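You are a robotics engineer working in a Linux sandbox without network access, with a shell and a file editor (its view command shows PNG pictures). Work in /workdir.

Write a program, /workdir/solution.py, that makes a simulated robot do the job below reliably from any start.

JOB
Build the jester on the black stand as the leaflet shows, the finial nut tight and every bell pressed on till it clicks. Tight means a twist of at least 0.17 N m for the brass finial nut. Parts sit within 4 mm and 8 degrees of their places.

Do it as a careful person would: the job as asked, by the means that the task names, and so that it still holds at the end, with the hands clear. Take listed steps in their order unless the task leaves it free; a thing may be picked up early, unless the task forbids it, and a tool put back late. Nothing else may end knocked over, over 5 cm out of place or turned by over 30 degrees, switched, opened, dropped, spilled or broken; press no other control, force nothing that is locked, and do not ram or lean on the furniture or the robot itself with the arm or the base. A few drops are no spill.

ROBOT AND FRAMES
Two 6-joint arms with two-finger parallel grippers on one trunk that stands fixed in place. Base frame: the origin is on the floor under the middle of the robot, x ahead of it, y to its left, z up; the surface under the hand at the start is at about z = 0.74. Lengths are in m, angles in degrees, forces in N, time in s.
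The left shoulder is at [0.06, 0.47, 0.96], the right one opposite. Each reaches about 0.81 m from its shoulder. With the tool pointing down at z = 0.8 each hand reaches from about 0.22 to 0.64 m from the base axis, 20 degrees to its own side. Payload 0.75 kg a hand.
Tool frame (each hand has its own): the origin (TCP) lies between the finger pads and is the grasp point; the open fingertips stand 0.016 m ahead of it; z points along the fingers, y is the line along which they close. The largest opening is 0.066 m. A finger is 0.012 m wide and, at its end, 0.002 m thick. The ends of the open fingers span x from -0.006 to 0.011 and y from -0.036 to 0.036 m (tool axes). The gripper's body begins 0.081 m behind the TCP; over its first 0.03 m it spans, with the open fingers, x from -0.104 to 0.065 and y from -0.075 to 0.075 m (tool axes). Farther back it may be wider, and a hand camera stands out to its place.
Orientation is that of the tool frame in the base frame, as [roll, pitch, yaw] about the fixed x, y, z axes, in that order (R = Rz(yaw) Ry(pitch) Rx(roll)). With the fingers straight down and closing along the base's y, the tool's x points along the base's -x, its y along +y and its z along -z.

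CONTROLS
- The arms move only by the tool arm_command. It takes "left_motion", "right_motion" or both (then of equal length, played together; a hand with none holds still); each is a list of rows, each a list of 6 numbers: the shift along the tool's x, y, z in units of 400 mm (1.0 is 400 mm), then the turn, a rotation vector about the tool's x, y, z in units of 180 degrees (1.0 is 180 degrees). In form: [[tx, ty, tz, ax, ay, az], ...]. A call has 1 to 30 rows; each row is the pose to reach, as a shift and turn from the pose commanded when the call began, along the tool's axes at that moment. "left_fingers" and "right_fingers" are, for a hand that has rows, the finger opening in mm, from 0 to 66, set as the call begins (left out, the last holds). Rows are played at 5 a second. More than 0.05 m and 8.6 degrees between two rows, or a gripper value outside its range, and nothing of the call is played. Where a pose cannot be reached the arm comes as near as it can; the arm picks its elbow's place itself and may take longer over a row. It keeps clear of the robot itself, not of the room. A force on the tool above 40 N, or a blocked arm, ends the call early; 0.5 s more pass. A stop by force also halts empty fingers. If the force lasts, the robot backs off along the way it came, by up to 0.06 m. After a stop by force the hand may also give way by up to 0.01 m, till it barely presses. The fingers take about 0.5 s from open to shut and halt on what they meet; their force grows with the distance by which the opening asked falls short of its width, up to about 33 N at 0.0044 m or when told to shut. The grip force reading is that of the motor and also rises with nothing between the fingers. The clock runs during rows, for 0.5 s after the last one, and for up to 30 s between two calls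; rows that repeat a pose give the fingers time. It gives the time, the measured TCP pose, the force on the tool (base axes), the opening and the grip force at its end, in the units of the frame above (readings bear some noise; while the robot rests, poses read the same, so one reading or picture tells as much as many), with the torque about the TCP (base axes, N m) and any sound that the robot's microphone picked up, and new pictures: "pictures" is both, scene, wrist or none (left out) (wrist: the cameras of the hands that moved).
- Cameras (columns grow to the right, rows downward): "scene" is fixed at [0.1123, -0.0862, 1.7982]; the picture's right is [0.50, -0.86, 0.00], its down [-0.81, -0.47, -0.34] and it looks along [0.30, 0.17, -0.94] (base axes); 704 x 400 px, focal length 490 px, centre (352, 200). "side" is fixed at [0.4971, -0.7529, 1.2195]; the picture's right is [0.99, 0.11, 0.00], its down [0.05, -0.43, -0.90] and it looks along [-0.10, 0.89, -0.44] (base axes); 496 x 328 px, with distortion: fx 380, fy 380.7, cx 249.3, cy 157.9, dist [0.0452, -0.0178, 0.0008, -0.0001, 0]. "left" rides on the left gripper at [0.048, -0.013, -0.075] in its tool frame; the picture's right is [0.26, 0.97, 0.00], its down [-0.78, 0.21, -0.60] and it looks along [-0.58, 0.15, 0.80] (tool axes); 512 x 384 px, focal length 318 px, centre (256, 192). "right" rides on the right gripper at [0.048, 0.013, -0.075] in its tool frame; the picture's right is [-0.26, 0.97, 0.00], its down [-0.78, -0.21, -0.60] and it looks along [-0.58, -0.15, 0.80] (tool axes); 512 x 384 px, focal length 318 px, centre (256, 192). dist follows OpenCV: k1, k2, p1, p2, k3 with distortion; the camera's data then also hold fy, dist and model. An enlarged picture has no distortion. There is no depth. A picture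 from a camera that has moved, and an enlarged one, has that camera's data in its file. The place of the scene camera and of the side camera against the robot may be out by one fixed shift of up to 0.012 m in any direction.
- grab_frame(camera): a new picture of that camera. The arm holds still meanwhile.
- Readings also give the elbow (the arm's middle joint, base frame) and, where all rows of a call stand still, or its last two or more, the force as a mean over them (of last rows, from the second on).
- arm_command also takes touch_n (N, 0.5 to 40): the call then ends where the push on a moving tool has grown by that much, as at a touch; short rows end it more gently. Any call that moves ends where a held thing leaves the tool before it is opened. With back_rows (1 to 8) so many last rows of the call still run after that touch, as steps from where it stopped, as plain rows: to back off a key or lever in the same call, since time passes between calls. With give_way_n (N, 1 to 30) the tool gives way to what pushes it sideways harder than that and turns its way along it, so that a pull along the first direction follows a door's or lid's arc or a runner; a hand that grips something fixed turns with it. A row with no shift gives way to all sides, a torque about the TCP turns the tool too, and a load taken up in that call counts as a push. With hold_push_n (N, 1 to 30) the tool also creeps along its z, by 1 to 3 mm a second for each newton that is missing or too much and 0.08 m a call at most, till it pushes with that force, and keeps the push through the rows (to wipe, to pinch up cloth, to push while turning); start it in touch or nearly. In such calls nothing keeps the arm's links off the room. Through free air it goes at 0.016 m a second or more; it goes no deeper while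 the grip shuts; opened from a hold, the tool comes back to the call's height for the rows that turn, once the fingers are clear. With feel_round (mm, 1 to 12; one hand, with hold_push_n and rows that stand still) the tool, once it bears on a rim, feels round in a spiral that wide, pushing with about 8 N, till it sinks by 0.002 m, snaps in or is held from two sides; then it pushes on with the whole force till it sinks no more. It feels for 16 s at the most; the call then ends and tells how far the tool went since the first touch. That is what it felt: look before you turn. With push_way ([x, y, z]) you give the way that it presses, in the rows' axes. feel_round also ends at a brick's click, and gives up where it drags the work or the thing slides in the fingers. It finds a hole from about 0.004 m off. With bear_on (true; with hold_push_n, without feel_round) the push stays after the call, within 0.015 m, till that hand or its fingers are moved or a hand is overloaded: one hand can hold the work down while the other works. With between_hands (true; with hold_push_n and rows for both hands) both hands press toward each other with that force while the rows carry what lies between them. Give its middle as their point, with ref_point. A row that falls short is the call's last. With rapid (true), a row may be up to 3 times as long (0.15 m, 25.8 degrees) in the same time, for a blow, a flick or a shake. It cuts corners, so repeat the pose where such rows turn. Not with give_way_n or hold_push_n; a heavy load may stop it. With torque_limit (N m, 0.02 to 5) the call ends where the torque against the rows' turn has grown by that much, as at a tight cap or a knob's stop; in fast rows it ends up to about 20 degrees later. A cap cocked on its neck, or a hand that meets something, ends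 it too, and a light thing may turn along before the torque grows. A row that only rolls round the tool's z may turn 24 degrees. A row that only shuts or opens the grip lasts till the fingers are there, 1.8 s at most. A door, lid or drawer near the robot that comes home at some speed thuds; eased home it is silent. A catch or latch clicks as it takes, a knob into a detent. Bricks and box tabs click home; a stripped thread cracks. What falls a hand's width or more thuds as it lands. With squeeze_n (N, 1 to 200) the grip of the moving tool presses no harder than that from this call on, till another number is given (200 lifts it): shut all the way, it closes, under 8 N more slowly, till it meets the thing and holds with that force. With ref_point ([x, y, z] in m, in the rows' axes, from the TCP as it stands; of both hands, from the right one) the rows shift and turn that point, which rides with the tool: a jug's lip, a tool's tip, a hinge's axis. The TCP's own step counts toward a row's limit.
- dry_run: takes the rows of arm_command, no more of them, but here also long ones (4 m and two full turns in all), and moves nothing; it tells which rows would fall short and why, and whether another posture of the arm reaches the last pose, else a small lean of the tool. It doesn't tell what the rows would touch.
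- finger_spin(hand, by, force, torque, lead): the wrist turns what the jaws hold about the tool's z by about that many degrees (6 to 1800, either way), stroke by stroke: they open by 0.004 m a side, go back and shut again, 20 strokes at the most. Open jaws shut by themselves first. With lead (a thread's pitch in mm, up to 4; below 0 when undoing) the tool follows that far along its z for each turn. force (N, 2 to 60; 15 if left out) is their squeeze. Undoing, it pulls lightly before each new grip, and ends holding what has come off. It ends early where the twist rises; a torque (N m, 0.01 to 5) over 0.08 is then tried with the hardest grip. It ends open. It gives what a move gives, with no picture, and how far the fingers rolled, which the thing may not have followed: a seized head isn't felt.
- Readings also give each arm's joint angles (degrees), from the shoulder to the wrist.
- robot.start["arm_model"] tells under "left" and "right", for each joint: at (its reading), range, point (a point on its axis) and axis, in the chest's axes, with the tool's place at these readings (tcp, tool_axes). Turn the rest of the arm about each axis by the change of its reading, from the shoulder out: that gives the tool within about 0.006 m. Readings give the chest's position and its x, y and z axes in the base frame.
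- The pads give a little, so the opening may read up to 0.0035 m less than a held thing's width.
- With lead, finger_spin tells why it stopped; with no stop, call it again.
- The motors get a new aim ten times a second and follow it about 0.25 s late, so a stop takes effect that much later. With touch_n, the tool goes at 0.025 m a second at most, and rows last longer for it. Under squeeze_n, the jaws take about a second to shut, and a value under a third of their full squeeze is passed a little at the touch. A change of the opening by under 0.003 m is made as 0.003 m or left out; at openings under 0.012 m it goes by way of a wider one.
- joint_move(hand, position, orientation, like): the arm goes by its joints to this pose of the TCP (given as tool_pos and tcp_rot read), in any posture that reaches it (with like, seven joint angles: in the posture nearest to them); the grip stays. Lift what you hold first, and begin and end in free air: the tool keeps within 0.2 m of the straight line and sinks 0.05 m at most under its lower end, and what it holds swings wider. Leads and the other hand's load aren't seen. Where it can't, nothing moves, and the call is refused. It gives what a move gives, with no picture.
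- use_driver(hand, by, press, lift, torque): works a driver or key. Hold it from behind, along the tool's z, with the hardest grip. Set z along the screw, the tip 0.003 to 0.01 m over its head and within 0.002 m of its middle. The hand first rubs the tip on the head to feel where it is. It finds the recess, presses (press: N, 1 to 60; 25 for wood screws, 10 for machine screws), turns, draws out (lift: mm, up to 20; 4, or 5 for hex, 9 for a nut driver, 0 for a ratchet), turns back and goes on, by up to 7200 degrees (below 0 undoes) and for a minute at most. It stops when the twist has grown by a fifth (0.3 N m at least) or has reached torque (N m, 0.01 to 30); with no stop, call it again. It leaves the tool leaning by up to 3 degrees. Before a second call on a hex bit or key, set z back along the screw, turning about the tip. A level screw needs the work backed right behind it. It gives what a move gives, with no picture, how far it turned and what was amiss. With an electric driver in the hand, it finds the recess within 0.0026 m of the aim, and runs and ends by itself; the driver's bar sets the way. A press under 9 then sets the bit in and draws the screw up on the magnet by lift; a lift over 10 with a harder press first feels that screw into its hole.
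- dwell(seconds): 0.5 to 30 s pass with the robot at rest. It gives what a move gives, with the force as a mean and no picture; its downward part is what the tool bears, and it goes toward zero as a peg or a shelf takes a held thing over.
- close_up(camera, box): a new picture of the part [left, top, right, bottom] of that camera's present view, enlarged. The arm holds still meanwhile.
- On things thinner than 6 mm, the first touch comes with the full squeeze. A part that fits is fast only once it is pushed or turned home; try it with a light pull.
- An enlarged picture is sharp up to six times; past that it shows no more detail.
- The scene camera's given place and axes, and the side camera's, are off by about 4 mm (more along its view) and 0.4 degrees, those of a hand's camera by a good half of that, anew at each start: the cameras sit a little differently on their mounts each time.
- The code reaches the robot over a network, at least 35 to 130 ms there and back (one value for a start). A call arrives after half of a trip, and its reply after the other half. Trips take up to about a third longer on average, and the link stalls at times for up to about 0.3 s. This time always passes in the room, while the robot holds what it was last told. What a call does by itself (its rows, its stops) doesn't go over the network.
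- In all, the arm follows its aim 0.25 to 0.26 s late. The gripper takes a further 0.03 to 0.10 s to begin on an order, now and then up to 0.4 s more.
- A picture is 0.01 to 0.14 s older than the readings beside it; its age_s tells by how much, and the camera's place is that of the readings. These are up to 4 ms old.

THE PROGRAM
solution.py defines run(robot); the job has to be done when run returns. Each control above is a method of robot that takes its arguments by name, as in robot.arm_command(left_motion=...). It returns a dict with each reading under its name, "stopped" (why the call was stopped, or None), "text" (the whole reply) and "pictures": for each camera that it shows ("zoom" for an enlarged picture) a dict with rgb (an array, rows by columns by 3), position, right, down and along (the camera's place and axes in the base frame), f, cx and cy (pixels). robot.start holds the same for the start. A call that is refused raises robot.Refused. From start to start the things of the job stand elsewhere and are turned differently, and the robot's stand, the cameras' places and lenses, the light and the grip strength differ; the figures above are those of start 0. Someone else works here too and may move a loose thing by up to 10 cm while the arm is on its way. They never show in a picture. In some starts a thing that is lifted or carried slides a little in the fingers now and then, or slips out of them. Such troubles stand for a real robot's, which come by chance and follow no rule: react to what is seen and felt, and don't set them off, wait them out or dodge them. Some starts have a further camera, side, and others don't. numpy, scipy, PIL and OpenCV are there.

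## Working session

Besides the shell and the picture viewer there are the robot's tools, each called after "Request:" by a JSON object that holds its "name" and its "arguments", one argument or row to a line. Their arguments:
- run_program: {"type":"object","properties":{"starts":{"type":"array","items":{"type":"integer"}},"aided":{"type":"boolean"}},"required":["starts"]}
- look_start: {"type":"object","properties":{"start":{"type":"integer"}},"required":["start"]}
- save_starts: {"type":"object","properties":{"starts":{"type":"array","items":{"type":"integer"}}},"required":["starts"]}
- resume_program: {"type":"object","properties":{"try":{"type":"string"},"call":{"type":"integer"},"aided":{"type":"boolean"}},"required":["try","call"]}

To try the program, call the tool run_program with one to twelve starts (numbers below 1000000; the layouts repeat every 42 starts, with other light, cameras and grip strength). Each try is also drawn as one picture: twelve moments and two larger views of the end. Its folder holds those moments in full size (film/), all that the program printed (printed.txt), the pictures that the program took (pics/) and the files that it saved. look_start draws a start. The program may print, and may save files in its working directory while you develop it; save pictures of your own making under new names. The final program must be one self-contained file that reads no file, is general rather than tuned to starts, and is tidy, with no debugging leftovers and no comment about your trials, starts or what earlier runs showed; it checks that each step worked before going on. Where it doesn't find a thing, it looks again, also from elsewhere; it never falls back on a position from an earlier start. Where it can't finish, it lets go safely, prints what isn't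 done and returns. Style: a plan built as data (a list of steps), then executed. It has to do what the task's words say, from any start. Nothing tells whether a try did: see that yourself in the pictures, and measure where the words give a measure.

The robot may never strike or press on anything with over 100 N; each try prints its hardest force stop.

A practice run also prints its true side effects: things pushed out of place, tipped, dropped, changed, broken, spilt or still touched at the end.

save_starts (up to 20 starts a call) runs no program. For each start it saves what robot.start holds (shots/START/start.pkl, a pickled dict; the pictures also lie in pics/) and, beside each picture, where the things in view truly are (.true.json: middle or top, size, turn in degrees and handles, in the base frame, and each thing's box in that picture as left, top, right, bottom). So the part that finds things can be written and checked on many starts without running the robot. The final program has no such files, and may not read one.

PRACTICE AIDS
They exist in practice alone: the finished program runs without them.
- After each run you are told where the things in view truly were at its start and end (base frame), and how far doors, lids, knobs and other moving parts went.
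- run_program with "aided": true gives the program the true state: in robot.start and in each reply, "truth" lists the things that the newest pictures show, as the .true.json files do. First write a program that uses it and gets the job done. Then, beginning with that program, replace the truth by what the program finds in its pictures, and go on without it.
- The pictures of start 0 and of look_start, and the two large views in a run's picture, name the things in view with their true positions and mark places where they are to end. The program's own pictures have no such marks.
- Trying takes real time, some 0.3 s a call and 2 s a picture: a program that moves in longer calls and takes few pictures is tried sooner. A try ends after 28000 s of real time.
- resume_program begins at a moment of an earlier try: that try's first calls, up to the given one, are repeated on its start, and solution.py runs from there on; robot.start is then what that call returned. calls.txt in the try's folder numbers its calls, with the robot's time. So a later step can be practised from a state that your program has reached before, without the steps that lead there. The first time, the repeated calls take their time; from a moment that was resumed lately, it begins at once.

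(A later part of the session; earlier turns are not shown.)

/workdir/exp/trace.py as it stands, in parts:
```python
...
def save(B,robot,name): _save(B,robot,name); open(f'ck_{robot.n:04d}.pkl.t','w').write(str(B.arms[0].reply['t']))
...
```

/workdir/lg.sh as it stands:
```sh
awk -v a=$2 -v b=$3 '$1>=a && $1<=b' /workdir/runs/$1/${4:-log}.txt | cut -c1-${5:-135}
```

```bash
cd /workdir && for s in 91:2020:2102 95:1952:2030 98:1634:1729 98:1970:2028; do IFS=: read r a b <<<"$s"; echo == $r; sh lg.sh 042_start$r $a $b | grep "X held\|grip\|bearings \[\|sink\|take \|Setb" | cut -c1-120 | tail -n 28; done
```

```text
== 91
2065    sink [0.3 -0.2 8.4] -> [0.8 -0.6 0.7] True F [4.3 -6.8 9.8] lean 8
2066    grip1 0.59 [0.1 -0.1 -0.1 0.5 0.5 -0.1] w 15.4 #352
2068    grip2 0.53 [0.0 0.0 -0.0 -0.2 0.0 -0.0] w 15.4 #353
2068    bearings [0.7 0.3 0.7] slip 1 vantages 1
2069     X held 7 -0.1 [-0.3 -0.3 -0.1] F [2.2 -8.9 16.8] w 15.4 
2070     X held 7 0.8 [0.3 0.6 -0.1] F [-4.1 0.2 13.0] w 15.4 
2071     X held 7 0.5 [-2.0 0.2 -1.8] F [-3.4 -9.5 16.8] w 15.4 
2072     X held 7 0.2 [-5.4 -0.1 -3.5] F [-2.1 -9.3 16.1] w 15.4 
2073    grip1 0.57 [-0.1 0.0 -0.0 0.0 -0.2 -0.1] w 15.4 #356
2074     X held 9 0.2 [-5.9 0.5 -3.9] F [-3.0 -10.1 18.6] w 15.4 
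2075     X held 9 0.8 [-4.4 -0.4 -3.0] F [-6.8 -7.7 19.0] w 15.4 
2076     X held 9 -0.1 [-6.9 2.0 -4.4] F [-2.7 8.1 9.6] w 15.4 
2077     X held 9 0.5 [-5.1 0.0 -3.6] F [-5.3 -8.5 19.0] w 15.4 
2078    grip1 0.59 [0.0 -0.0 -0.4 0.6 1.4 -0.4] w 15.4 #357
2079     X held 11 -0.1 [-7.5 2.5 -5.2] F [-2.5 6.9 11.6] w 15.4 
2080     X held 11 0.8 [-2.8 0.1 -3.8] F [-7.6 -8.8 20.9] w 15.4 
2081     X held 11 0.2 [-6.0 2.5 -6.0] F [-3.8 5.0 12.6] w 15.4 
2082     X held 11 0.5 [-4.5 0.4 -5.2] F [-5.6 -8.3 20.8] w 15.4 
2083    grip1 0.54 [-0.3 -0.1 -1.1 1.3 2.3 -2.6] w 15.4 #358
2084     X held 13 0.2 [-6.1 3.3 -6.2] F [-5.2 7.6 13.8] w 15.4 
2085     X held 13 -0.1 [-7.7 0.4 -7.2] F [-1.7 -7.6 21.8] w 15.4 
2086     X held 13 0.8 [-0.9 1.9 -4.5] F [-9.8 5.6 17.1] w 15.4 
2087     X held 13 0.5 [-3.9 2.5 -6.8] F [-6.3 1.4 17.3] w 15.4 
2088    grip1 0.56 [-0.5 0.1 -1.5 -0.4 -2.1 2.3] w 15.4 #359
2090    grip1 0.57 [0.1 0.0 -0.4 -0.7 -1.1 -0.5] w 15.4 #360
2092    grip2 0.50 [0.1 0.0 -0.1 -0.2 0.2 -0.2] w 15.4 #361
2092    bearings [-0.3 0.3 1.0] slip 2 vantages 1
2102 Setback: the gold bell has moved
== 95
1971   take left gold bell cost 0.2 w 17/27 lean 14 tilt 3 [0.3 -0.2 10.2]
1983    grip1 0.58 [-0.7 0.0 0.7 3.2 -0.6 16.3] w 15.4 #336
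1987    grip1 0.55 [0.0 -0.0 -0.1 0.1 -0.3 -0.3] w 15.4 #337
1993    grip2 0.53 [0.0 -0.0 -0.1 -0.0 -0.3 -0.1] w 15.4 #338
1993    bearings [-0.8 0.6 18.0] slip 1 vantages 1
1996    sink [-0.1 -0.3 8.2] -> [0.0 -0.4 1.1] True F [1.4 -1.0 7.2] lean 16
1997    grip1 0.52 [0.1 0.0 0.1 0.1 1.1 -0.0] w 15.4 #341
1999    grip2 0.49 [0.0 -0.0 -0.1 -0.0 -0.4 0.0] w 15.4 #342
1999    bearings [0.0 -0.3 1.2] slip 0 vantages 1
2000     X held 7 -0.1 [-1.7 0.5 -1.4] F [-0.4 1.0 15.6] w 15.4 
2001     X held 7 0.5 [-0.0 0.1 -1.3] F [-1.0 1.9 17.2] w 15.4 
2002     X held 7 0.8 [-1.0 -0.2 -1.7] F [-10.1 -1.6 10.8] w 15.4 
2003     X held 7 0.2 [-1.1 0.0 -2.0] F [-0.9 2.3 17.5] w 15.4 
2004    grip1 0.51 [-0.1 0.0 -0.2 -0.0 4.2 -0.2] w 15.4 #345
2005     X held 9 0.8 [0.9 0.6 -1.6] F [-4.1 1.7 17.2] w 15.4 
2006     X held 9 0.2 [-3.7 -1.9 -3.7] F [-9.8 -2.7 10.6] w 15.4 
2007     X held 9 -0.1 [-3.5 -0.2 -5.4] F [-0.2 2.1 18.6] w 15.4 
2008     X held 9 0.5 [-0.4 -0.9 -4.3] F [-5.0 0.5 17.3] w 15.4 
2009    grip1 0.52 [-0.0 -0.0 -1.4 0.7 5.5 -2.1] w 15.4 #346
2010     X held 11 0.2 [-3.7 -1.1 -5.7] F [-10.2 -2.5 11.9] w 15.4 
2011     X held 11 0.8 [2.8 -0.9 -6.6] F [-1.9 2.6 18.6] w 15.4 
2012     X held 11 -0.1 [-4.3 -1.8 -10.3] F [-7.7 -1.9 11.3] w 15.4 
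2013     X held 11 0.5 [1.3 -0.9 -9.9] F [-2.0 1.7 20.1] w 15.0 
2014    grip1 0.57 [0.2 -0.0 -5.4 -1.9 3.1 1.3] w 15.0 #347
2016    grip1 0.58 [0.1 -0.0 -0.5 -0.2 -1.0 0.3] w 15.0 #348
2018    bearings [-0.3 0.2 1.1] slip 12 vantages 1
== 98
1663   take right gold bell cost 0.5 w 17/27 lean 22 tilt 0 [-0.0 -0.3 10.6]
1680    grip1 0.52 [0.2 -0.2 0.3 6.5 0.1 16.5] w 15.3 #266
1686    grip1 0.51 [-0.0 -0.1 0.2 -0.2 0.9 -0.1] w 15.3 #267
1691    grip2 0.50 [-0.0 -0.0 0.0 0.1 -0.2 -0.0] w 15.3 #268
1691    bearings [-1.2 -0.8 16.2] slip 1 vantages 1
1697    sink [-0.0 0.3 7.0] -> [1.5 -0.9 -0.2] True F [4.6 2.4 8.6] lean 24
1698    grip1 0.50 [0.1 0.0 0.1 -0.5 1.7 -0.2] w 15.3 #271
1700    grip2 0.43 [-0.2 0.2 0.0 0.1 0.1 0.1] w 15.3 #272
1700    bearings [-0.5 0.5 1.3] slip 3 vantages 1
1701     X held 7 0.5 [0.0 0.2 -0.1] F [-2.9 -2.3 14.3] w 15.3 
1702     X held 7 0.2 [-2.0 -0.3 -1.4] F [-0.5 -5.4 16.4] w 15.3 
1703     X held 7 -0.1 [-4.9 -2.4 -3.2] F [2.1 -8.7 19.6] w 15.3 
1704     X held 7 0.8 [-1.7 -1.8 -1.8] F [-2.9 -9.4 20.3] w 15.3 
1705    grip1 0.55 [-0.2 -0.3 -0.2 -0.5 4.1 -3.3] w 15.3 #276
1706     X held 9 0.8 [-1.3 1.3 -2.3] F [-10.8 8.5 11.4] w 15.3 
1707     X held 9 0.2 [-3.9 -1.5 -4.4] F [-0.7 -8.6 20.3] w 15.3 
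1708     X held 9 0.5 [-2.6 0.0 -4.0] F [-7.7 4.9 14.9] w 15.3 
1709     X held 9 -0.1 [-4.9 -1.6 -5.1] F [0.4 -5.8 18.4] w 15.3 
1710    grip1 0.57 [-0.3 0.0 -0.6 -0.6 2.1 2.4] w 15.3 #277
1711     X held 11 0.5 [-2.2 -1.0 -4.3] F [-3.7 -5.8 20.5] w 15.3 
1712     X held 11 0.8 [-1.2 0.3 -4.1] F [-12.1 7.4 15.0] w 15.3 
1713     X held 11 0.2 [-4.0 -0.4 -6.0] F [-1.7 -5.8 19.9] w 15.3 
1714     X held 11 -0.1 [-5.3 -1.2 -8.5] F [1.9 -9.1 22.4] w 15.3 
1715    grip1 0.58 [-0.7 -0.0 -2.8 0.0 -0.1 -1.1] w 15.3 #278
1717    grip1 0.60 [0.0 0.1 -0.1 -0.4 -0.3 -0.6] w 15.3 #279
1719    bearings [0.8 0.5 -0.3] slip 8 vantages 1
1729 Setback: the gold bell has moved
== 98
1990   take left gold bell cost 0.2 w 17/27 lean 14 tilt 1 [0.2 -0.2 10.2]
2002    grip1 0.50 [0.0 0.1 0.6 -6.7 0.3 -27.1] w 15.3 #336
2007    grip1 0.52 [-0.1 -0.0 0.1 -0.0 0.0 0.4] w 15.3 #337
2012    grip2 0.45 [-0.0 -0.1 -0.0 -0.2 -0.2 0.3] w 15.3 #338
2012    bearings [-0.2 0.1 -0.2] slip 0 vantages 1
2016    sink [-0.0 0.3 9.0] -> [1.0 0.3 0.7] True F [1.9 -0.3 4.2] lean 18
2017    grip1 0.54 [0.0 0.1 -0.1 0.1 -0.1 -0.1] w 15.3 #341
2019    grip2 0.48 [0.0 -0.0 -0.1 -0.2 -0.3 0.2] w 15.3 #342
2019    bearings [-0.0 0.2 -0.2] slip 1 vantages 1
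2020     X held 7 0.5 [0.8 1.7 -5.2] F [-3.1 -0.7 9.1] w 15.3 
2021     X held 7 -0.1 [-10.1 -4.4 -19.5] F [-1.0 -7.7 12.0] w 15.8 
2022     X held 7 0.2 [-0.6 3.9 -44.0] F [2.9 -6.1 2.4] w 15.3 
2023     X held 7 0.8 [3.6 7.5 -74.3] F [5.3 -8.7 -0.3] w 15.3 
2024    grip1 0.68 [-0.7 0.1 -3.4 -3.5 -44.6 -2.9] w 15.3 #345
2026    grip1 0.67 [0.0 -0.0 -0.0 0.2 -0.1 -0.0] w 15.3 #346
2028 Setback: the green horn has moved
```

```bash
cd /workdir && cat xs.py; for s in 101:1609:1709 91:2106:2206 95:1855:1952 95:2018:2062 91:2265:2380; do IFS=: read r a b <<<"$s"; echo == $r; sh lg.sh 042_start$r $a $b | grep "X thumb\|THUMB\|Setb" | cut -c1-100; done; python3 xs.py 042_start101 1 1 271 273 276
```

```text
import glob,sys
from PIL import Image
run,cols,scale=sys.argv[1],int(sys.argv[2]),float(sys.argv[3]); tiles=[]
for k in sys.argv[4:]:
    im=Image.open(glob.glob(f'/workdir/runs/{run}/x{int(k):03d}_*.jpg')[0])
    tiles+=[im.crop((x,0,x+512,384)).resize((int(512*scale),int(384*scale))) for x in range(0,im.width,512)]
w,h=tiles[0].size; out=Image.new('RGB',(w*cols,h*((len(tiles)+cols-1)//cols)))
for i,t in enumerate(tiles): out.paste(t,(w*(i%cols),h*(i//cols)))
out.save('/workdir/v/a.png')
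== 101
1682    THUMB gold bell right cost 2.7 xz 0.04 yz 0.55 y.in 0.44 [0.2 -0.7 2.6] #271
1685     X thumb 7 0.5 [-0.4 0.0 -2.0] F [-5.4 3.8 8.9] w 9.6 
1688     X thumb 10 0.5 [-0.9 -0.4 -2.5] F [-0.4 -10.2 18.9] w 10.2 
1691     X thumb 13 0.5 [-1.0 1.1 -2.7] F [-2.5 -10.5 21.6] w 10.5 
1694     X thumb 16 0.5 [-3.0 1.4 -3.9] F [-3.1 -11.8 25.4] w 10.8 
1697     X thumb 19 0.5 [-2.8 1.3 -4.1] F [-4.4 -12.5 29.3] w 11.1 
1700     X thumb 22 0.5 [-3.3 2.3 -4.7] F [-10.3 -1.3 28.4] w 11.4 
1703 Setback: the right arm was stopped: stopped in row 3 (right hand): the force on the tool passed
== 91
2177    THUMB gold bell left cost 0.8 xz -0.02 yz 0.17 y.in 0.66 [-0.4 -0.3 1.0] #379
2180     X thumb 7 0.5 [-1.3 -0.6 -3.7] F [-2.6 -8.9 15.6] w 9.5 
2183     X thumb 10 0.5 [-2.3 -0.4 -5.2] F [-4.3 -8.5 18.9] w 9.7 
2186     X thumb 13 0.5 [-2.4 -0.1 -5.4] F [-6.0 -7.6 22.0] w 9.7 
2189     X thumb 16 0.5 [-2.8 0.4 -5.9] F [-7.6 -9.3 27.1] w 9.7 
2192     X thumb 19 0.5 [-3.2 0.4 -6.2] F [-8.7 -10.4 30.5] w 9.7 
2195     X thumb 22 0.5 [-3.7 1.0 -6.7] F [-10.1 -10.7 34.0] w 9.7 
2198 Setback: the left arm was stopped: stopped in row 3 (left hand): the force on the tool passed i
== 95
1922    THUMB gold bell left cost 0.4 xz -0.03 yz -0.03 y.in -0.36 [0.7 0.3 0.6] #324
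1925     X thumb 7 0.25 [-0.8 0.1 -2.0] F [0.5 1.7 11.8] w 9.1 
1928     X thumb 10 0.25 [-1.1 1.1 -3.5] F [1.7 3.3 20.3] w 9.5 
1931     X thumb 13 0.25 [-1.8 1.7 -4.3] F [-0.1 2.9 24.3] w 9.5 
1934     X thumb 16 0.25 [-2.4 1.9 -4.6] F [-1.6 3.8 28.4] w 9.8 
1937     X thumb 19 0.25 [-2.7 2.4 -5.1] F [-2.5 3.9 31.7] w 9.8 
1940     X thumb 22 0.25 [-3.4 2.9 -5.6] F [-2.2 4.2 34.4] w 9.8 
1943     X thumb 25 0.25 [-3.9 3.5 -7.0] F [-3.2 4.5 37.9] w 11.2 
1946 Setback: the left arm was stopped: stopped in row 2 (left hand): the force on the tool passed i
== 95
2035    THUMB gold bell left cost 0.4 xz -0.05 yz -0.01 y.in -0.41 [-0.2 -0.2 0.6] #352
2038     X thumb 7 0.25 [0.1 -0.0 -1.8] F [0.7 2.1 12.5] w 10.9 
2041     X thumb 10 0.25 [-1.3 0.8 -4.0] F [1.2 3.2 20.4] w 11.5 
2044     X thumb 13 0.25 [-2.0 1.7 -4.5] F [-0.6 3.0 23.9] w 11.2 
2047     X thumb 16 0.25 [-2.3 2.3 -4.8] F [-1.9 2.7 27.3] w 11.2 
2050     X thumb 19 0.25 [-2.1 1.8 -4.8] F [-4.0 2.1 26.8] w 11.2 
2053     X thumb 22 0.25 [-3.4 2.3 -5.8] F [-1.6 4.7 34.5] w 11.5 
2056 Setback: the left arm was stopped: stopped in row 3 (left hand): the force on the tool passed i
== 91
2340    THUMB gold bell left cost 0.4 xz -0.05 yz 0.00 y.in -0.32 [0.7 0.4 -0.2] #416
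2343     X thumb 7 0 [-0.8 0.7 -1.5] F [0.2 1.0 11.8] w 9.7 
2346     X thumb 10 0 [-2.9 1.5 -3.4] F [1.3 2.8 20.5] w 10.6 
2349     X thumb 13 0 [-3.4 2.6 -3.9] F [-0.9 3.0 25.2] w 10.8 
2352     X thumb 16 0 [-4.9 2.9 -4.7] F [-0.9 3.6 29.0] w 10.8 
2355     X thumb 19 0 [-5.7 3.6 -5.2] F [-0.2 3.8 31.8] w 10.6 
2358     X thumb 22 0 [-7.0 4.2 -6.1] F [-1.1 4.3 36.0] w 11.2 
2361     X thumb 25 0 [-7.2 1.5 -10.4] F [-0.2 3.5 36.1] w 14.9 CLICK
```

View /workdir/v/a.png

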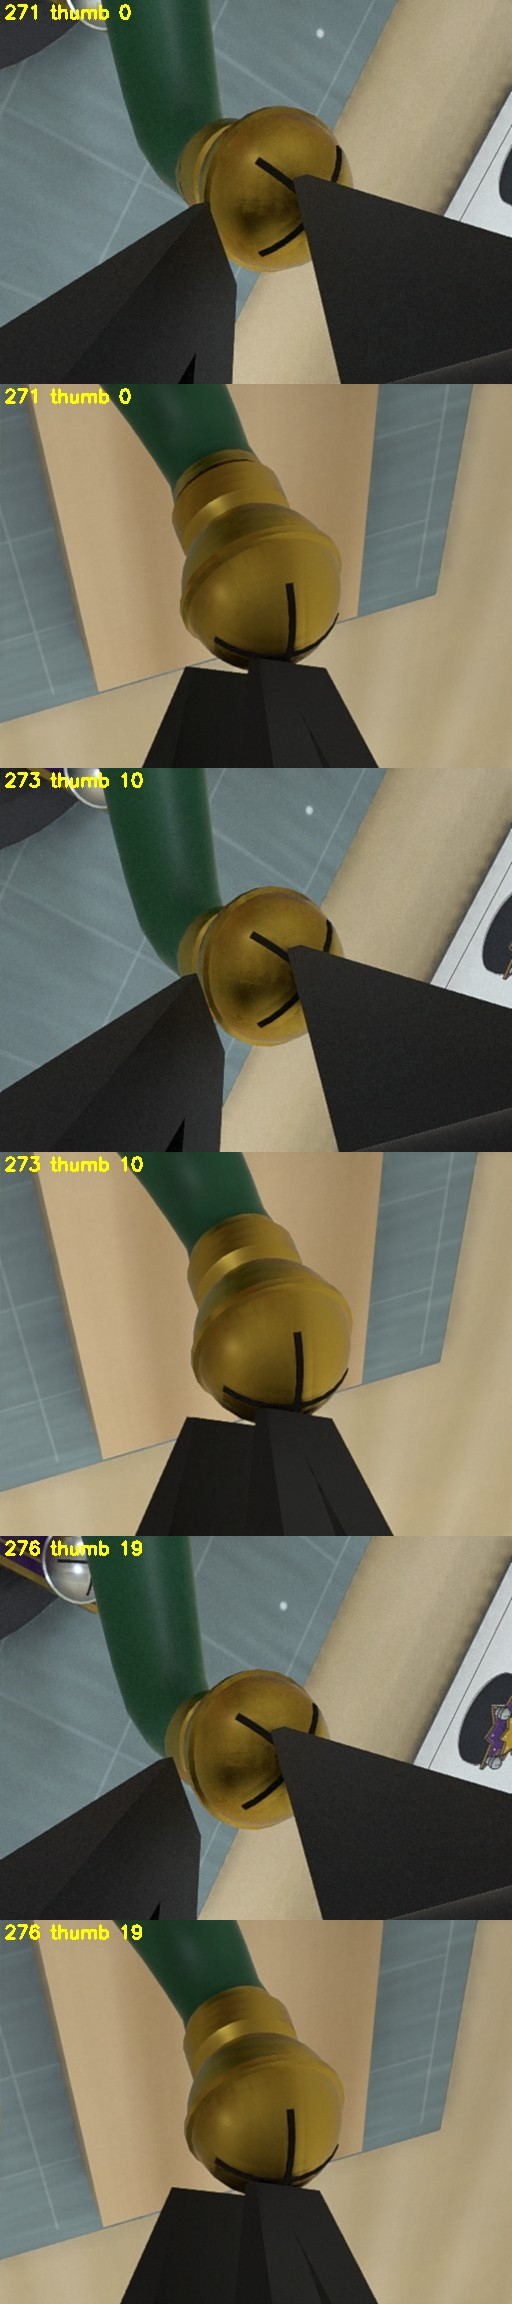

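```bash
cd /workdir && cat > u6.py <<'EOF'
import glob,sys
from PIL import Image,ImageDraw
rows=[]
for spec in sys.argv[1:]:
    run,ks=spec.split(':'); row=[]
    for k in ks.split(','):
        f=glob.glob(f'/workdir/runs/042_start{run}/x{int(k):03d}_*.jpg')[0]; im=Image.open(f)
        t=im.crop((im.width-512+116,42,im.width-512+396,342)).resize((224,240),Image.LANCZOS); t.paste(im.crop((0,0,150,24)),(0,0)); row.append(t)
    rows.append(row)
out=Image.new('RGB',(224*max(map(len,rows)),240*len(rows)))
for j,r in enumerate(rows):
    for i,t in enumerate(r): out.paste(t,(224*i,240*j))
out.save('v/a.png')
EOF
python3 u6.py 91:379,380,381,383,385 95:324,325,326,329,331 91:416,417,422,423,424 95:289,290,293,294,295
```

```text
(no output)
```

View /workdir/v/a.png

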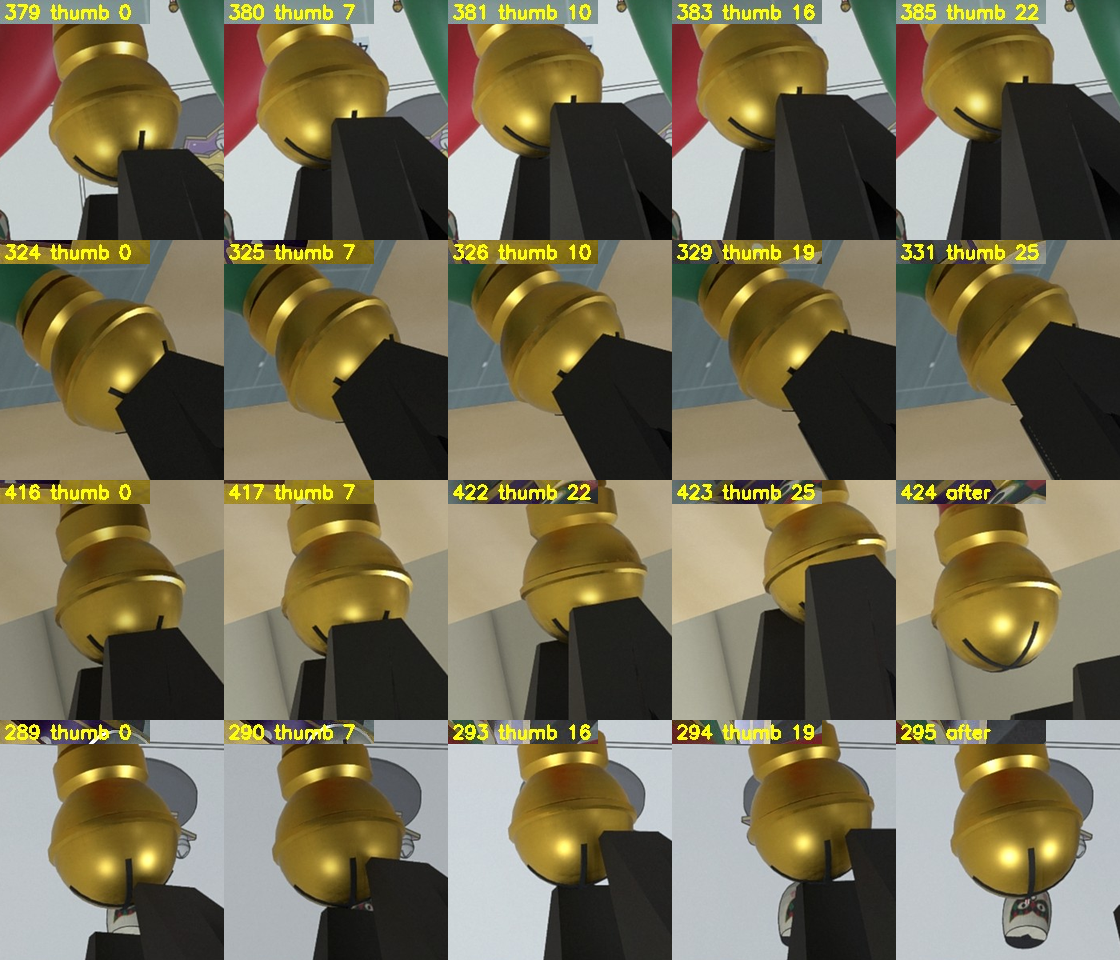

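```bash
cd /workdir && sed -i 's/im.crop((im.width-512+116,42,im.width-512+396,342)).resize((224,240)/im.crop((im.width-512+90,0,im.width-512+400,200)).resize((310,200)/; s/224\*/310*/g; s/240\*/200*/g' u6.py && sed -i 's/t.paste(im.crop((0,0,150,24)),(0,0))/t.paste(im.crop((0,0,150,24)),(0,176))/' u6.py && python3 u6.py 91:379,380,381,385 95:324,326,329,331 95:352,353,356,358 91:416,422,423,424 95:289,293,294,295
```

```text
(no output)
```

View /workdir/v/a.png

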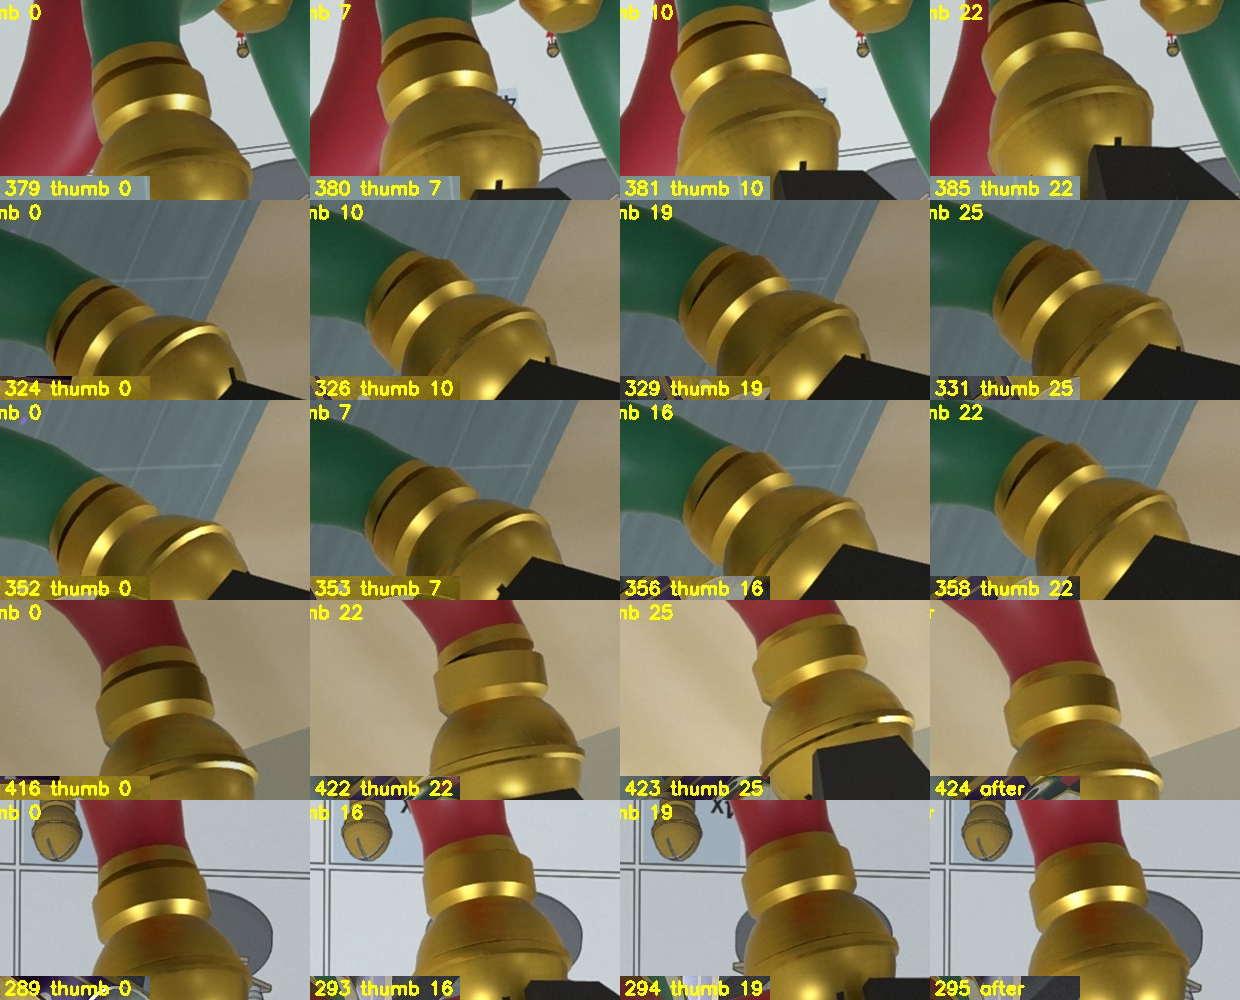

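```bash
cd /workdir && cat q13.py; python3 q13.py gold 'runs/040*' | cut -c1-200; sed -n '/^def round_grasps/,/^STOCK/p' src/b_shapes.py
```

```text
import glob,re,sys,numpy as np
for d in sorted(sum((glob.glob(p) for p in sys.argv[2:]),[])):
    L=open(d+'/log.txt').read().split('\n'); cur=None; kind=''; heard=False
    def flush(res):
        global cur
        if cur and kind==sys.argv[1]: print('%-7s'%d[5:].replace('start',''),res,'lean',lean,' '.join(cur['t']))
        cur=None
    for l in L:
        if ' FIT ' in l: flush('fail '); kind=l.split()[2]
        m=re.search(r'push \[(.*?)\] \[(.*?)\]',l)
        if 'heard' in l and 'snap' in l: heard=True; continue
        if m:
            F,mv=[np.array(g.split(),float) for g in m.groups()]
            if not cur: cur=dict(m=0,t=[],r=np.r_[F[:2],0]/np.linalg.norm(F[:2]))
            cur['m']=cur['m']+mv; cur['t'].append('%.0f:(%.1f %.1f)'%(-F[2],cur['m']@cur['r'],cur['m'][2]))
            if heard: flush('click')
        heard=False
        if ' bearings' in l: flush('fail ')
        if ' sink ' in l: lean=l.split()[-1]
040_47  click lean 45 7:(-1.3 -1.5) 10:(-2.5 -2.4) 13:(-2.5 -5.3) 16:(-2.4 -8.9)
040_47  click lean 15 7:(-3.1 -2.4) 10:(-4.2 -3.2) 13:(-3.3 -2.8) 16:(-4.5 -8.4)
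040_47  fail  lean 30 7:(0.2 -0.5) 10:(-0.5 -2.0) 13:(-0.5 -6.4)
040_47  click lean 30 7:(-0.4 -1.4) 10:(-0.3 -2.4) 13:(-1.3 -4.4)
040_47  fail  lean 11 7:(-0.5 -1.2) 10:(-0.3 -2.9) 13:(-0.0 -4.2) 16:(0.2 -6.0) 19:(-1.2 -15.6)
040_47  click lean 10 7:(0.4 -0.3) 10:(0.4 -0.3) 13:(-0.4 -0.6) 16:(-0.6 -3.2) 19:(-1.2 -17.0)
040_48  click lean 17 7:(-0.2 0.1) 10:(-0.3 -0.1) 13:(-0.8 -1.0) 16:(-1.1 -3.4)
040_48  click lean 36 7:(-1.1 -1.3) 10:(-1.8 -1.5) 13:(-2.4 -2.2)
040_48  click lean 23 7:(0.4 -0.4) 10:(-0.3 -0.7) 13:(-1.7 -2.4)
040_48  click lean 25 7:(-1.0 -0.7) 10:(-0.3 -2.2)
040_51  click lean 52 7:(-0.3 -0.7) 10:(-0.8 -1.1) 13:(-1.4 -1.5) 16:(-0.4 -6.8)
040_51  fail  lean 32 7:(-0.6 -0.6) 10:(-1.0 -1.4) 13:(-1.4 -2.6) 16:(-2.4 -8.9)
040_51  fail  lean 32 7:(-1.4 -1.6) 10:(-1.2 -2.0)
040_51  click lean 32 7:(-1.0 -1.3) 10:(-0.9 -2.9)
040_51  click lean 31 7:(0.5 -0.6) 10:(-1.3 -2.1)
040_51  click lean 17 7:(-0.1 -1.0) 10:(0.1 -1.3) 13:(0.4 -3.0) 16:(-0.7 -7.7)
040_55  click lean 17 7:(-0.6 -1.8) 10:(-1.0 -4.7)
040_55  fail  lean 36 7:(0.1 -0.8) 10:(-0.6 -1.3) 13:(0.7 -3.0) 16:(4.7 -16.2)
040_55  click lean 42 7:(-0.0 -2.2) 10:(-0.8 -3.0) 13:(0.3 -5.9)
040_55  click lean 21 7:(-0.3 -0.9) 10:(-0.2 -1.3) 13:(-1.1 -3.0)
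040_55  fail  lean 39 7:(-0.8 -0.6) 10:(-0.8 -1.9) 13:(-0.7 -2.5) 16:(-1.9 -6.3)
040_55  fail  lean 39 7:(-0.2 -1.4) 10:(-0.8 -2.4) 13:(-1.0 -3.8) 16:(-2.2 -6.4)
040_55  fail  lean 25 7:(0.2 -0.9) 10:(0.2 -1.2) 13:(-0.1 -2.9) 16:(-0.5 -7.4)
040_55  click lean 31 7:(-0.0 -1.3) 10:(0.3 -1.7) 13:(-0.5 -3.7)
040_56  fail  lean 23 7:(-1.7 -1.7) 10:(-2.8 -3.4) 13:(-2.8 -4.0) 16:(-3.5 -9.8)
040_56  click lean 23 7:(-1.6 -1.9) 10:(-3.3 -3.1) 13:(-2.8 -3.0) 16:(-1.4 -13.2)
040_56  click lean 30 7:(0.4 -0.8) 10:(-0.5 -1.5) 13:(-0.6 -3.4)
040_56  click lean 24 7:(-1.0 -1.6) 10:(-1.1 -2.3)
040_57  click lean 38 7:(-0.4 0.0) 10:(-1.0 -1.3)
040_57  click lean 22 7:(-0.4 -1.0) 10:(-2.2 -2.8)
040_57  click lean 14 7:(-1.0 -1.6) 10:(-1.8 -2.1) 13:(-2.0 -2.9) 16:(-1.8 -5.4)
040_58  click lean 13 7:(-0.3 -0.4) 10:(0.6 -0.2) 13:(0.7 -1.7)
040_58  click lean 14 7:(-0.9 -0.5) 10:(-1.6 -1.1) 13:(-1.9 -2.4)
040_58  click lean 48 7:(-0.8 -0.9) 10:(-0.3 -2.7)
040_58  click lean 10 7:(0.3 -0.4) 10:(0.3 -0.5) 13:(0.7 -2.0)
040_59  fail  lean 38 7:(0.3 -0.5) 10:(-2.4 -2.3) 13:(-2.5 -4.0) 16:(1.8 -15.2)
040_59  click lean 38 7:(-1.1 -0.9) 10:(-2.4 -2.1) 13:(-3.2 -2.8) 16:(-3.7 -10.7)
040_59  click lean 29 7:(-0.0 -0.8) 10:(-0.7 -2.3)
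040_59  click lean 24 7:(-0.4 -0.8) 10:(-2.8 -3.2)
040_59  fail  lean 53 7:(0.3 -0.8) 10:(0.5 -1.8) 13:(0.2 -2.5) 16:(0.0 -5.4) 19:(0.8 -15.6)
040_59  fail  lean 41 7:(-0.4 -1.1) 10:(-0.4 -1.9) 13:(-1.6 -4.9) 16:(-1.9 -10.2)
040_59  fail  lean 18 7:(0.1 -0.8) 10:(-0.5 -1.3) 13:(0.4 -2.6) 16:(0.8 -4.2) 19:(-0.7 -16.3)
040_59  fail  lean 33 7:(0.2 -0.3) 10:(-0.2 -1.6) 13:(-0.6 -4.5)
040_59  fail  lean 40 7:(0.1 -1.0) 10:(0.5 -2.0) 13:(-0.6 -4.8)
040_59  fail  lean 44 7:(-0.3 -0.8) 10:(-0.5 -2.1) 13:(-0.7 -4.7)
040_59  fail  lean 34 7:(-1.3 -2.0) 10:(-0.9 -2.9) 13:(-2.2 -5.5) 16:(-1.1 -9.9)
040_59  fail  lean 9 7:(-0.1 -1.0) 10:(0.9 -2.5) 13:(0.6 -4.3) 16:(0.2 -8.3)
040_59  fail  lean 34 7:(0.2 -0.5) 10:(0.4 -0.8) 13:(-0.5 -1.8) 16:(-0.9 -7.0)
040_59  fail  lean 34 7:(-0.8 -2.8) 10:(-0.3 -4.3)
040_59  fail  lean 46 7:(-1.0 -1.2) 10:(-0.1 -2.0) 13:(0.2 -2.2) 16:(-0.4 -3.0)
040_59  fail  lean 18 7:(-0.2 -1.2) 10:(-0.3 -1.8) 13:(-1.0 -3.1) 16:(-0.5 -5.1) 19:(-0.4 -18.7)
040_59  fail  lean 33 7:(-1.6 -2.0) 10:(-0.5 -3.9) 13:(-1.2 -6.4)
040_59  fail  lean 33 7:(-0.0 -0.4) 10:(-0.2 -0.7) 13:(-0.8 -3.1) 16:(-1.2 -6.6)
040_59  fail  lean 32 7:(-0.1 -1.0) 10:(0.9 -1.2) 13:(-1.9 -3.6) 16:(-0.4 -6.9)
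040_59  fail  lean 32 7:(-0.6 -2.0) 10:(-0.8 -3.8)
040_59  fail  lean 44 7:(0.4 -0.8) 10:(0.3 -1.1) 13:(0.5 -2.0) 16:(-0.4 -6.8)
040_59  click lean 55 7:(-0.5 -1.0) 10:(-1.0 -1.2) 13:(-0.8 -2.4)
040_61  click lean 45 7:(-1.7 -1.7) 10:(-2.2 -3.0) 13:(-0.3 -9.7)
040_61  click lean 23 7:(-0.4 -0.5) 10:(-0.8 -0.7) 13:(-1.5 -5.4)
040_61  click lean 17 7:(-0.2 -0.5) 10:(-0.4 -1.2) 13:(-1.0 -4.7)
040_61  fail  lean 29 7:(1.3 0.6) 10:(0.9 0.2) 13:(0.5 -3.5) 16:(0.9 -6.3)
040_61  click lean 29 7:(0.4 -1.0) 10:(-0.5 -2.2) 13:(-0.9 -3.0) 16:(2.1 -11.7)
040_84  fail  lean 21 7:(0.6 -0.4) 10:(0.3 -1.3) 13:(3.3 -2.0) 16:(1.0 -6.8)
040_84  click lean 21 7:(0.9 -0.2) 10:(0.6 -1.7)
040_84  click lean 22 7:(-0.7 -1.1) 10:(-1.2 -1.4) 13:(-1.4 -2.7)
040_84  click lean 14 7:(0.0 -0.8) 10:(-0.2 -1.9)
040_84  fail  lean 10 7:(-0.1 -0.6) 10:(0.1 -0.7) 13:(0.3 -0.7) 16:(-0.9 -1.4) 19:(-1.3 -3.3) 17:(-2.5 -15.8)
040_84  fail  lean 33 7:(-0.2 -0.7) 10:(0.1 -2.1) 13:(-1.0 -3.3) 16:(-3.3 -7.8)
040_84  fail  lean 34 7:(-0.1 -0.5) 10:(-0.2 -1.1) 13:(-1.3 -1.8) 16:(-2.3 -4.6) 19:(-4.1 -15.2)
040_84  click lean 9 7:(-1.2 -1.5) 10:(-1.2 -1.9) 13:(-1.3 -2.1) 16:(-1.8 -2.4) 19:(-2.2 -4.5) 17:(-2.0 -15.7)
def round_grasps(width, height, floor, headings=range(0, 360, 15), lean_cost=2.5):
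    """Grasps across a round body at a height, the fingertips staying above the floor (mm); then those from the side."""
    steep = np.array([62, 80, 100, 125, 150])
    heading, pitch = lattice(headings, np.r_[np.arange(-52.5, 53, 7.5), steep, -steep]).T * DEG
    from_above = abs(pitch) < 1
    beyond = np.minimum((height - floor - 5 * abs(np.sin(pitch))) / np.cos(pitch), height - floor)
    beyond = np.where(from_above, beyond, 0.6 * (height - floor)) * MM
    frames = shift(height * MM * Z) @ tool_axes(heading, pitch) @ shift(beyond[:, None] * Z - FINGERTIP)
    widths = np.full(len(frames), width * MM)
    costs = np.where(from_above, lean_cost * (pitch - 0.1) ** 2, 8 * abs(pitch))
    grasps = Grasps(frames, widths, np.minimum(widths + 10 * MM, FULLY_OPEN), costs)
    return grasps[from_above], grasps[~from_above]


def horn_grasps(places, skews, depths, slack):
    """Across the horn at places along it, so many degrees askew, the fingertips so many mm past its middle."""
    line, _, girths = horn_line(np.linspace(0, 8, 31))
    line, girths = np.r_[line, np.outer([-3, -7, -11, -15], Z)], np.r_[girths, [4.7] * 4]
    roll, pitch, flip = lattice(range(0, 360, 12), range(-60, 61, 10), [0, 180]).T * DEG
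    found = []
    for u, skew, depth in itertools.product(places, skews, depths):
        (middle,), (way,), (radius,) = horn_line([u]) if u > 0 else ([-11 * Z], [Z], [4.1])
        tips = (axes(way, Y, np.cross(way, Y), middle * MM) @ turn(X, roll) @ tool_axes(skew * DEG, pitch, flip)
                @ shift((depth - 2.5 * abs(np.sin(pitch)))[:, None] * MM * Z))
        x, y, z = np.moveaxis(carry(inverse(tips), line * MM), -1, 0) / MM
        outside = np.hypot(np.maximum(z, 0), np.maximum(abs(x) - 5 + 0.3 * np.minimum(z, 0), 0))
        bulge = abs(y) + np.sqrt(np.maximum(girths ** 2 - outside ** 2, 0)) + 0.1 * np.minimum(z + 5, 0)
        excess = np.maximum(np.where(outside < girths, bulge, 0).max(1) - radius, 0)
        costs = pitch ** 2 + 0.5 * excess + 0.08 * (u - 2.8) ** 2 + ((5 - depth) / 3) ** 2
        columns = tips @ shift(-FINGERTIP), 0 * costs + 2 * MM * radius, 2 * MM * (radius + excess + slack), costs
        found.append([column[excess < 1.3 + 0.2 * abs(skew)] for column in columns])
    return Grasps(*map(np.concatenate, zip(*found)))


HORN_GRASPS = (horn_grasps(np.arange(0.8, 6.1, 0.75), [0], [5], 4),
               horn_grasps([-1, 0.7, 1.6, 2.5, 3.4, 4.3, 5.2, 6.1, 7], [-36, -18, 0, 18, 36], [3, 0.5], 2.2))
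ROUND = 24
CLEAR_OF_NOSE = [*range(0, 91, 15), *range(180, 271, 15)]
LEAFLET = Kind('leaflet', leaflet_shape(), WHITE, 1, 0.6)
RACK = Kind('rack', rack_shape(), WOOD, 2, 0.7)
STAND = Kind('stand', stand_shape(), DARK, 4, 0.62)
RUFF = Kind('ruff', ruff_shape(), PURPLE, 4, 0.36, 5, *round_grasps(30, 11, 5.5))
FRILL = Kind('frill', frill_shape(), YELLOW, 4, 0.55, 10, *round_grasps(26, 9.5, 5.2))
HEAD = Kind('head', head_shape(), WHITE, 1, 0.6, 120, *round_grasps(55.6, 31, 20, CLEAR_OF_NOSE))
CROWN = Kind('crown', crown_shape(), RED, 4, 0.4, 10, *round_grasps(59.6, 12, 4))
NUT = Kind('nut', nut_shape(), YELLOW, ROUND, 0.52, 150, *round_grasps(25, 9, 3))
SILVER_BELL = Kind('silver bell', bell_shape(9.5, 12.15, SILVER), SILVER, ROUND, 0.46, 180,
                   *round_grasps(19, 12.2, 5.5, lean_cost=6))
GOLD_BELL = Kind('gold bell', bell_shape(8.5, 11.3, YELLOW), YELLOW, ROUND, 0.5, 180,
                 *round_grasps(17, 11.3, 5, lean_cost=6))
RED_HORN = Kind('red horn', horn_shape(RED), RED, 1, 0.6, 150, *HORN_GRASPS)
GREEN_HORN = Kind('green horn', horn_shape(GREEN), GREEN, 1, 0.52, 150, *HORN_GRASPS)
HORNS, BELLS = (RED_HORN, GREEN_HORN), (SILVER_BELL, GOLD_BELL)
SLIT_BELLS = {SILVER_BELL: bell_shape(9.5, 12.15, SILVER, (0, 90)), GOLD_BELL: bell_shape(8.5, 11.3, YELLOW, (0, 90))}
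STOCK = [RACK, LEAFLET, STAND, RUFF, FRILL, CROWN, HEAD, *HORNS * 2, NUT] + [GOLD_BELL] * 4 + [SILVER_BELL] * 4
```

```bash
cd /workdir && for d in runs/03[789]* runs/040*; do grep -A14 "is_fast" $d/log.txt | grep "is_fast\|  bearings" | grep -A1 is_fast | grep bearings | awk -v d=${d#runs/} '{printf "%s:%s %s ", d, $1, $5}'; done | sed 's/_start/_/g' | fold -w 200; echo; grep -n "^TENON\|^HORN_PIN\|^PIN_LENGTH\|^CROWN_HOLE\|^POST_TOP\|^RUFF_PINS\|^LIFT\|^STAND_OFF" src/*.py; sed -n '/^def stand_shape/,/^def /p' src/b_shapes.py; sed -n '/^def ring_of/,/^def /p' src/a_geometry.py
```

```text
039_17:380 7.5] 039_2:423 5.8] 039_2:478 5.4] 039_2:514 2.5] 039_45:194 6.2] 039_45:200 14.7] 039_45:328 4.9] 039_45:381 -2.0] 039_45:550 0.3] 039_45:1586 5.2] 039_45:1592 13.8] 039_45:1719 7.0] 039_4
5:2036 5.6] 039_45:2054 6.9] 039_46:199 5.8] 039_46:205 17.2] 039_46:350 5.5] 039_46:530 0.2] 039_46:1540 1.6] 039_46:1548 10.2] 039_46:1827 -0.1] 039_47:183 4.4] 039_47:189 13.3] 039_47:275 5.4] 039_
47:508 0.3] 039_47:874 135.8] 039_49:185 7.9] 039_49:191 15.7] 039_49:451 0.2] 039_49:1434 4.7] 039_49:1440 11.4] 039_49:1702 0.3] 039_53:190 7.5] 039_53:196 14.6] 039_53:469 5.1] 039_53:653 0.5] 039_
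53:1829 6.1] 039_53:1835 17.4] 039_53:2104 -0.2] 039_54:192 5.2] 039_54:198 15.6] 039_54:306 5.0] 039_54:530 0.1] 039_54:1598 7.4] 039_54:1604 19.5] 039_54:1745 3.6] 039_54:1909 -0.2] 040_47:1743 6.4]
 040_48:305 15.6] 040_51:188 5.5] 040_51:1518 7.6] 040_55:355 17.3] 040_55:1592 22.6] 040_55:1813 10.3] 040_55:1899 6.4] 040_56:410 14.3] 040_57:372 13.8] 040_59:2008 23.1] 040_59:2144 22.7] 040_59:22
29 22.0] 040_59:2326 26.3] 040_59:2347 25.8] 040_59:2371 26.1] 040_59:2455 8.1] 040_59:2546 7.0] 040_59:2647 8.0] 040_59:2692 4.7] 040_59:2781 22.6] 040_59:2887 14.9] 040_59:2983 10.0] 040_59:3022 4.9
] 040_60:376 13.0] 040_60:453 7.1] 040_84:330 15.6] 040_84:1575 9.4] 040_84:1917 7.0] 040_84:2131 14.1] 040_84:2154 12.1] 
src/b_shapes.py:197:POST_TOP = 156
src/b_shapes.py:198:PIN_LENGTH = 4.8
src/b_shapes.py:199:TENON = 18.3
src/b_shapes.py:200:RUFF_PINS = np.c_[ring_of(57, 4, 45 * DEG), [4] * 4]
src/b_shapes.py:201:CROWN_HOLE = np.array([22, 0, 22])
src/b_shapes.py:202:HORN_PIN = np.array([38.85, 0, 60.2])
src/i_handling.py:5:LIFT = 0.03
src/i_handling.py:6:STAND_OFF = 0.045
def stand_shape():
    foot = loft([(70, 0), (70, 12), (60, 15), (24.3, 17.3), (19.8, 29), (22, 37), (22, 38), (square(8), 38)], DARK, 48)
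    post = loft([(square(8), 38), (square(8), 141), (square(5.6), 144), (0.01, 144)], YELLOW, 8)
    return Shape(foot, post, loft([(2.9, 144), (2.9, 154.4), (1.9, 156), (0.01, 156)], YELLOW, 16))


def rack_shape():
```

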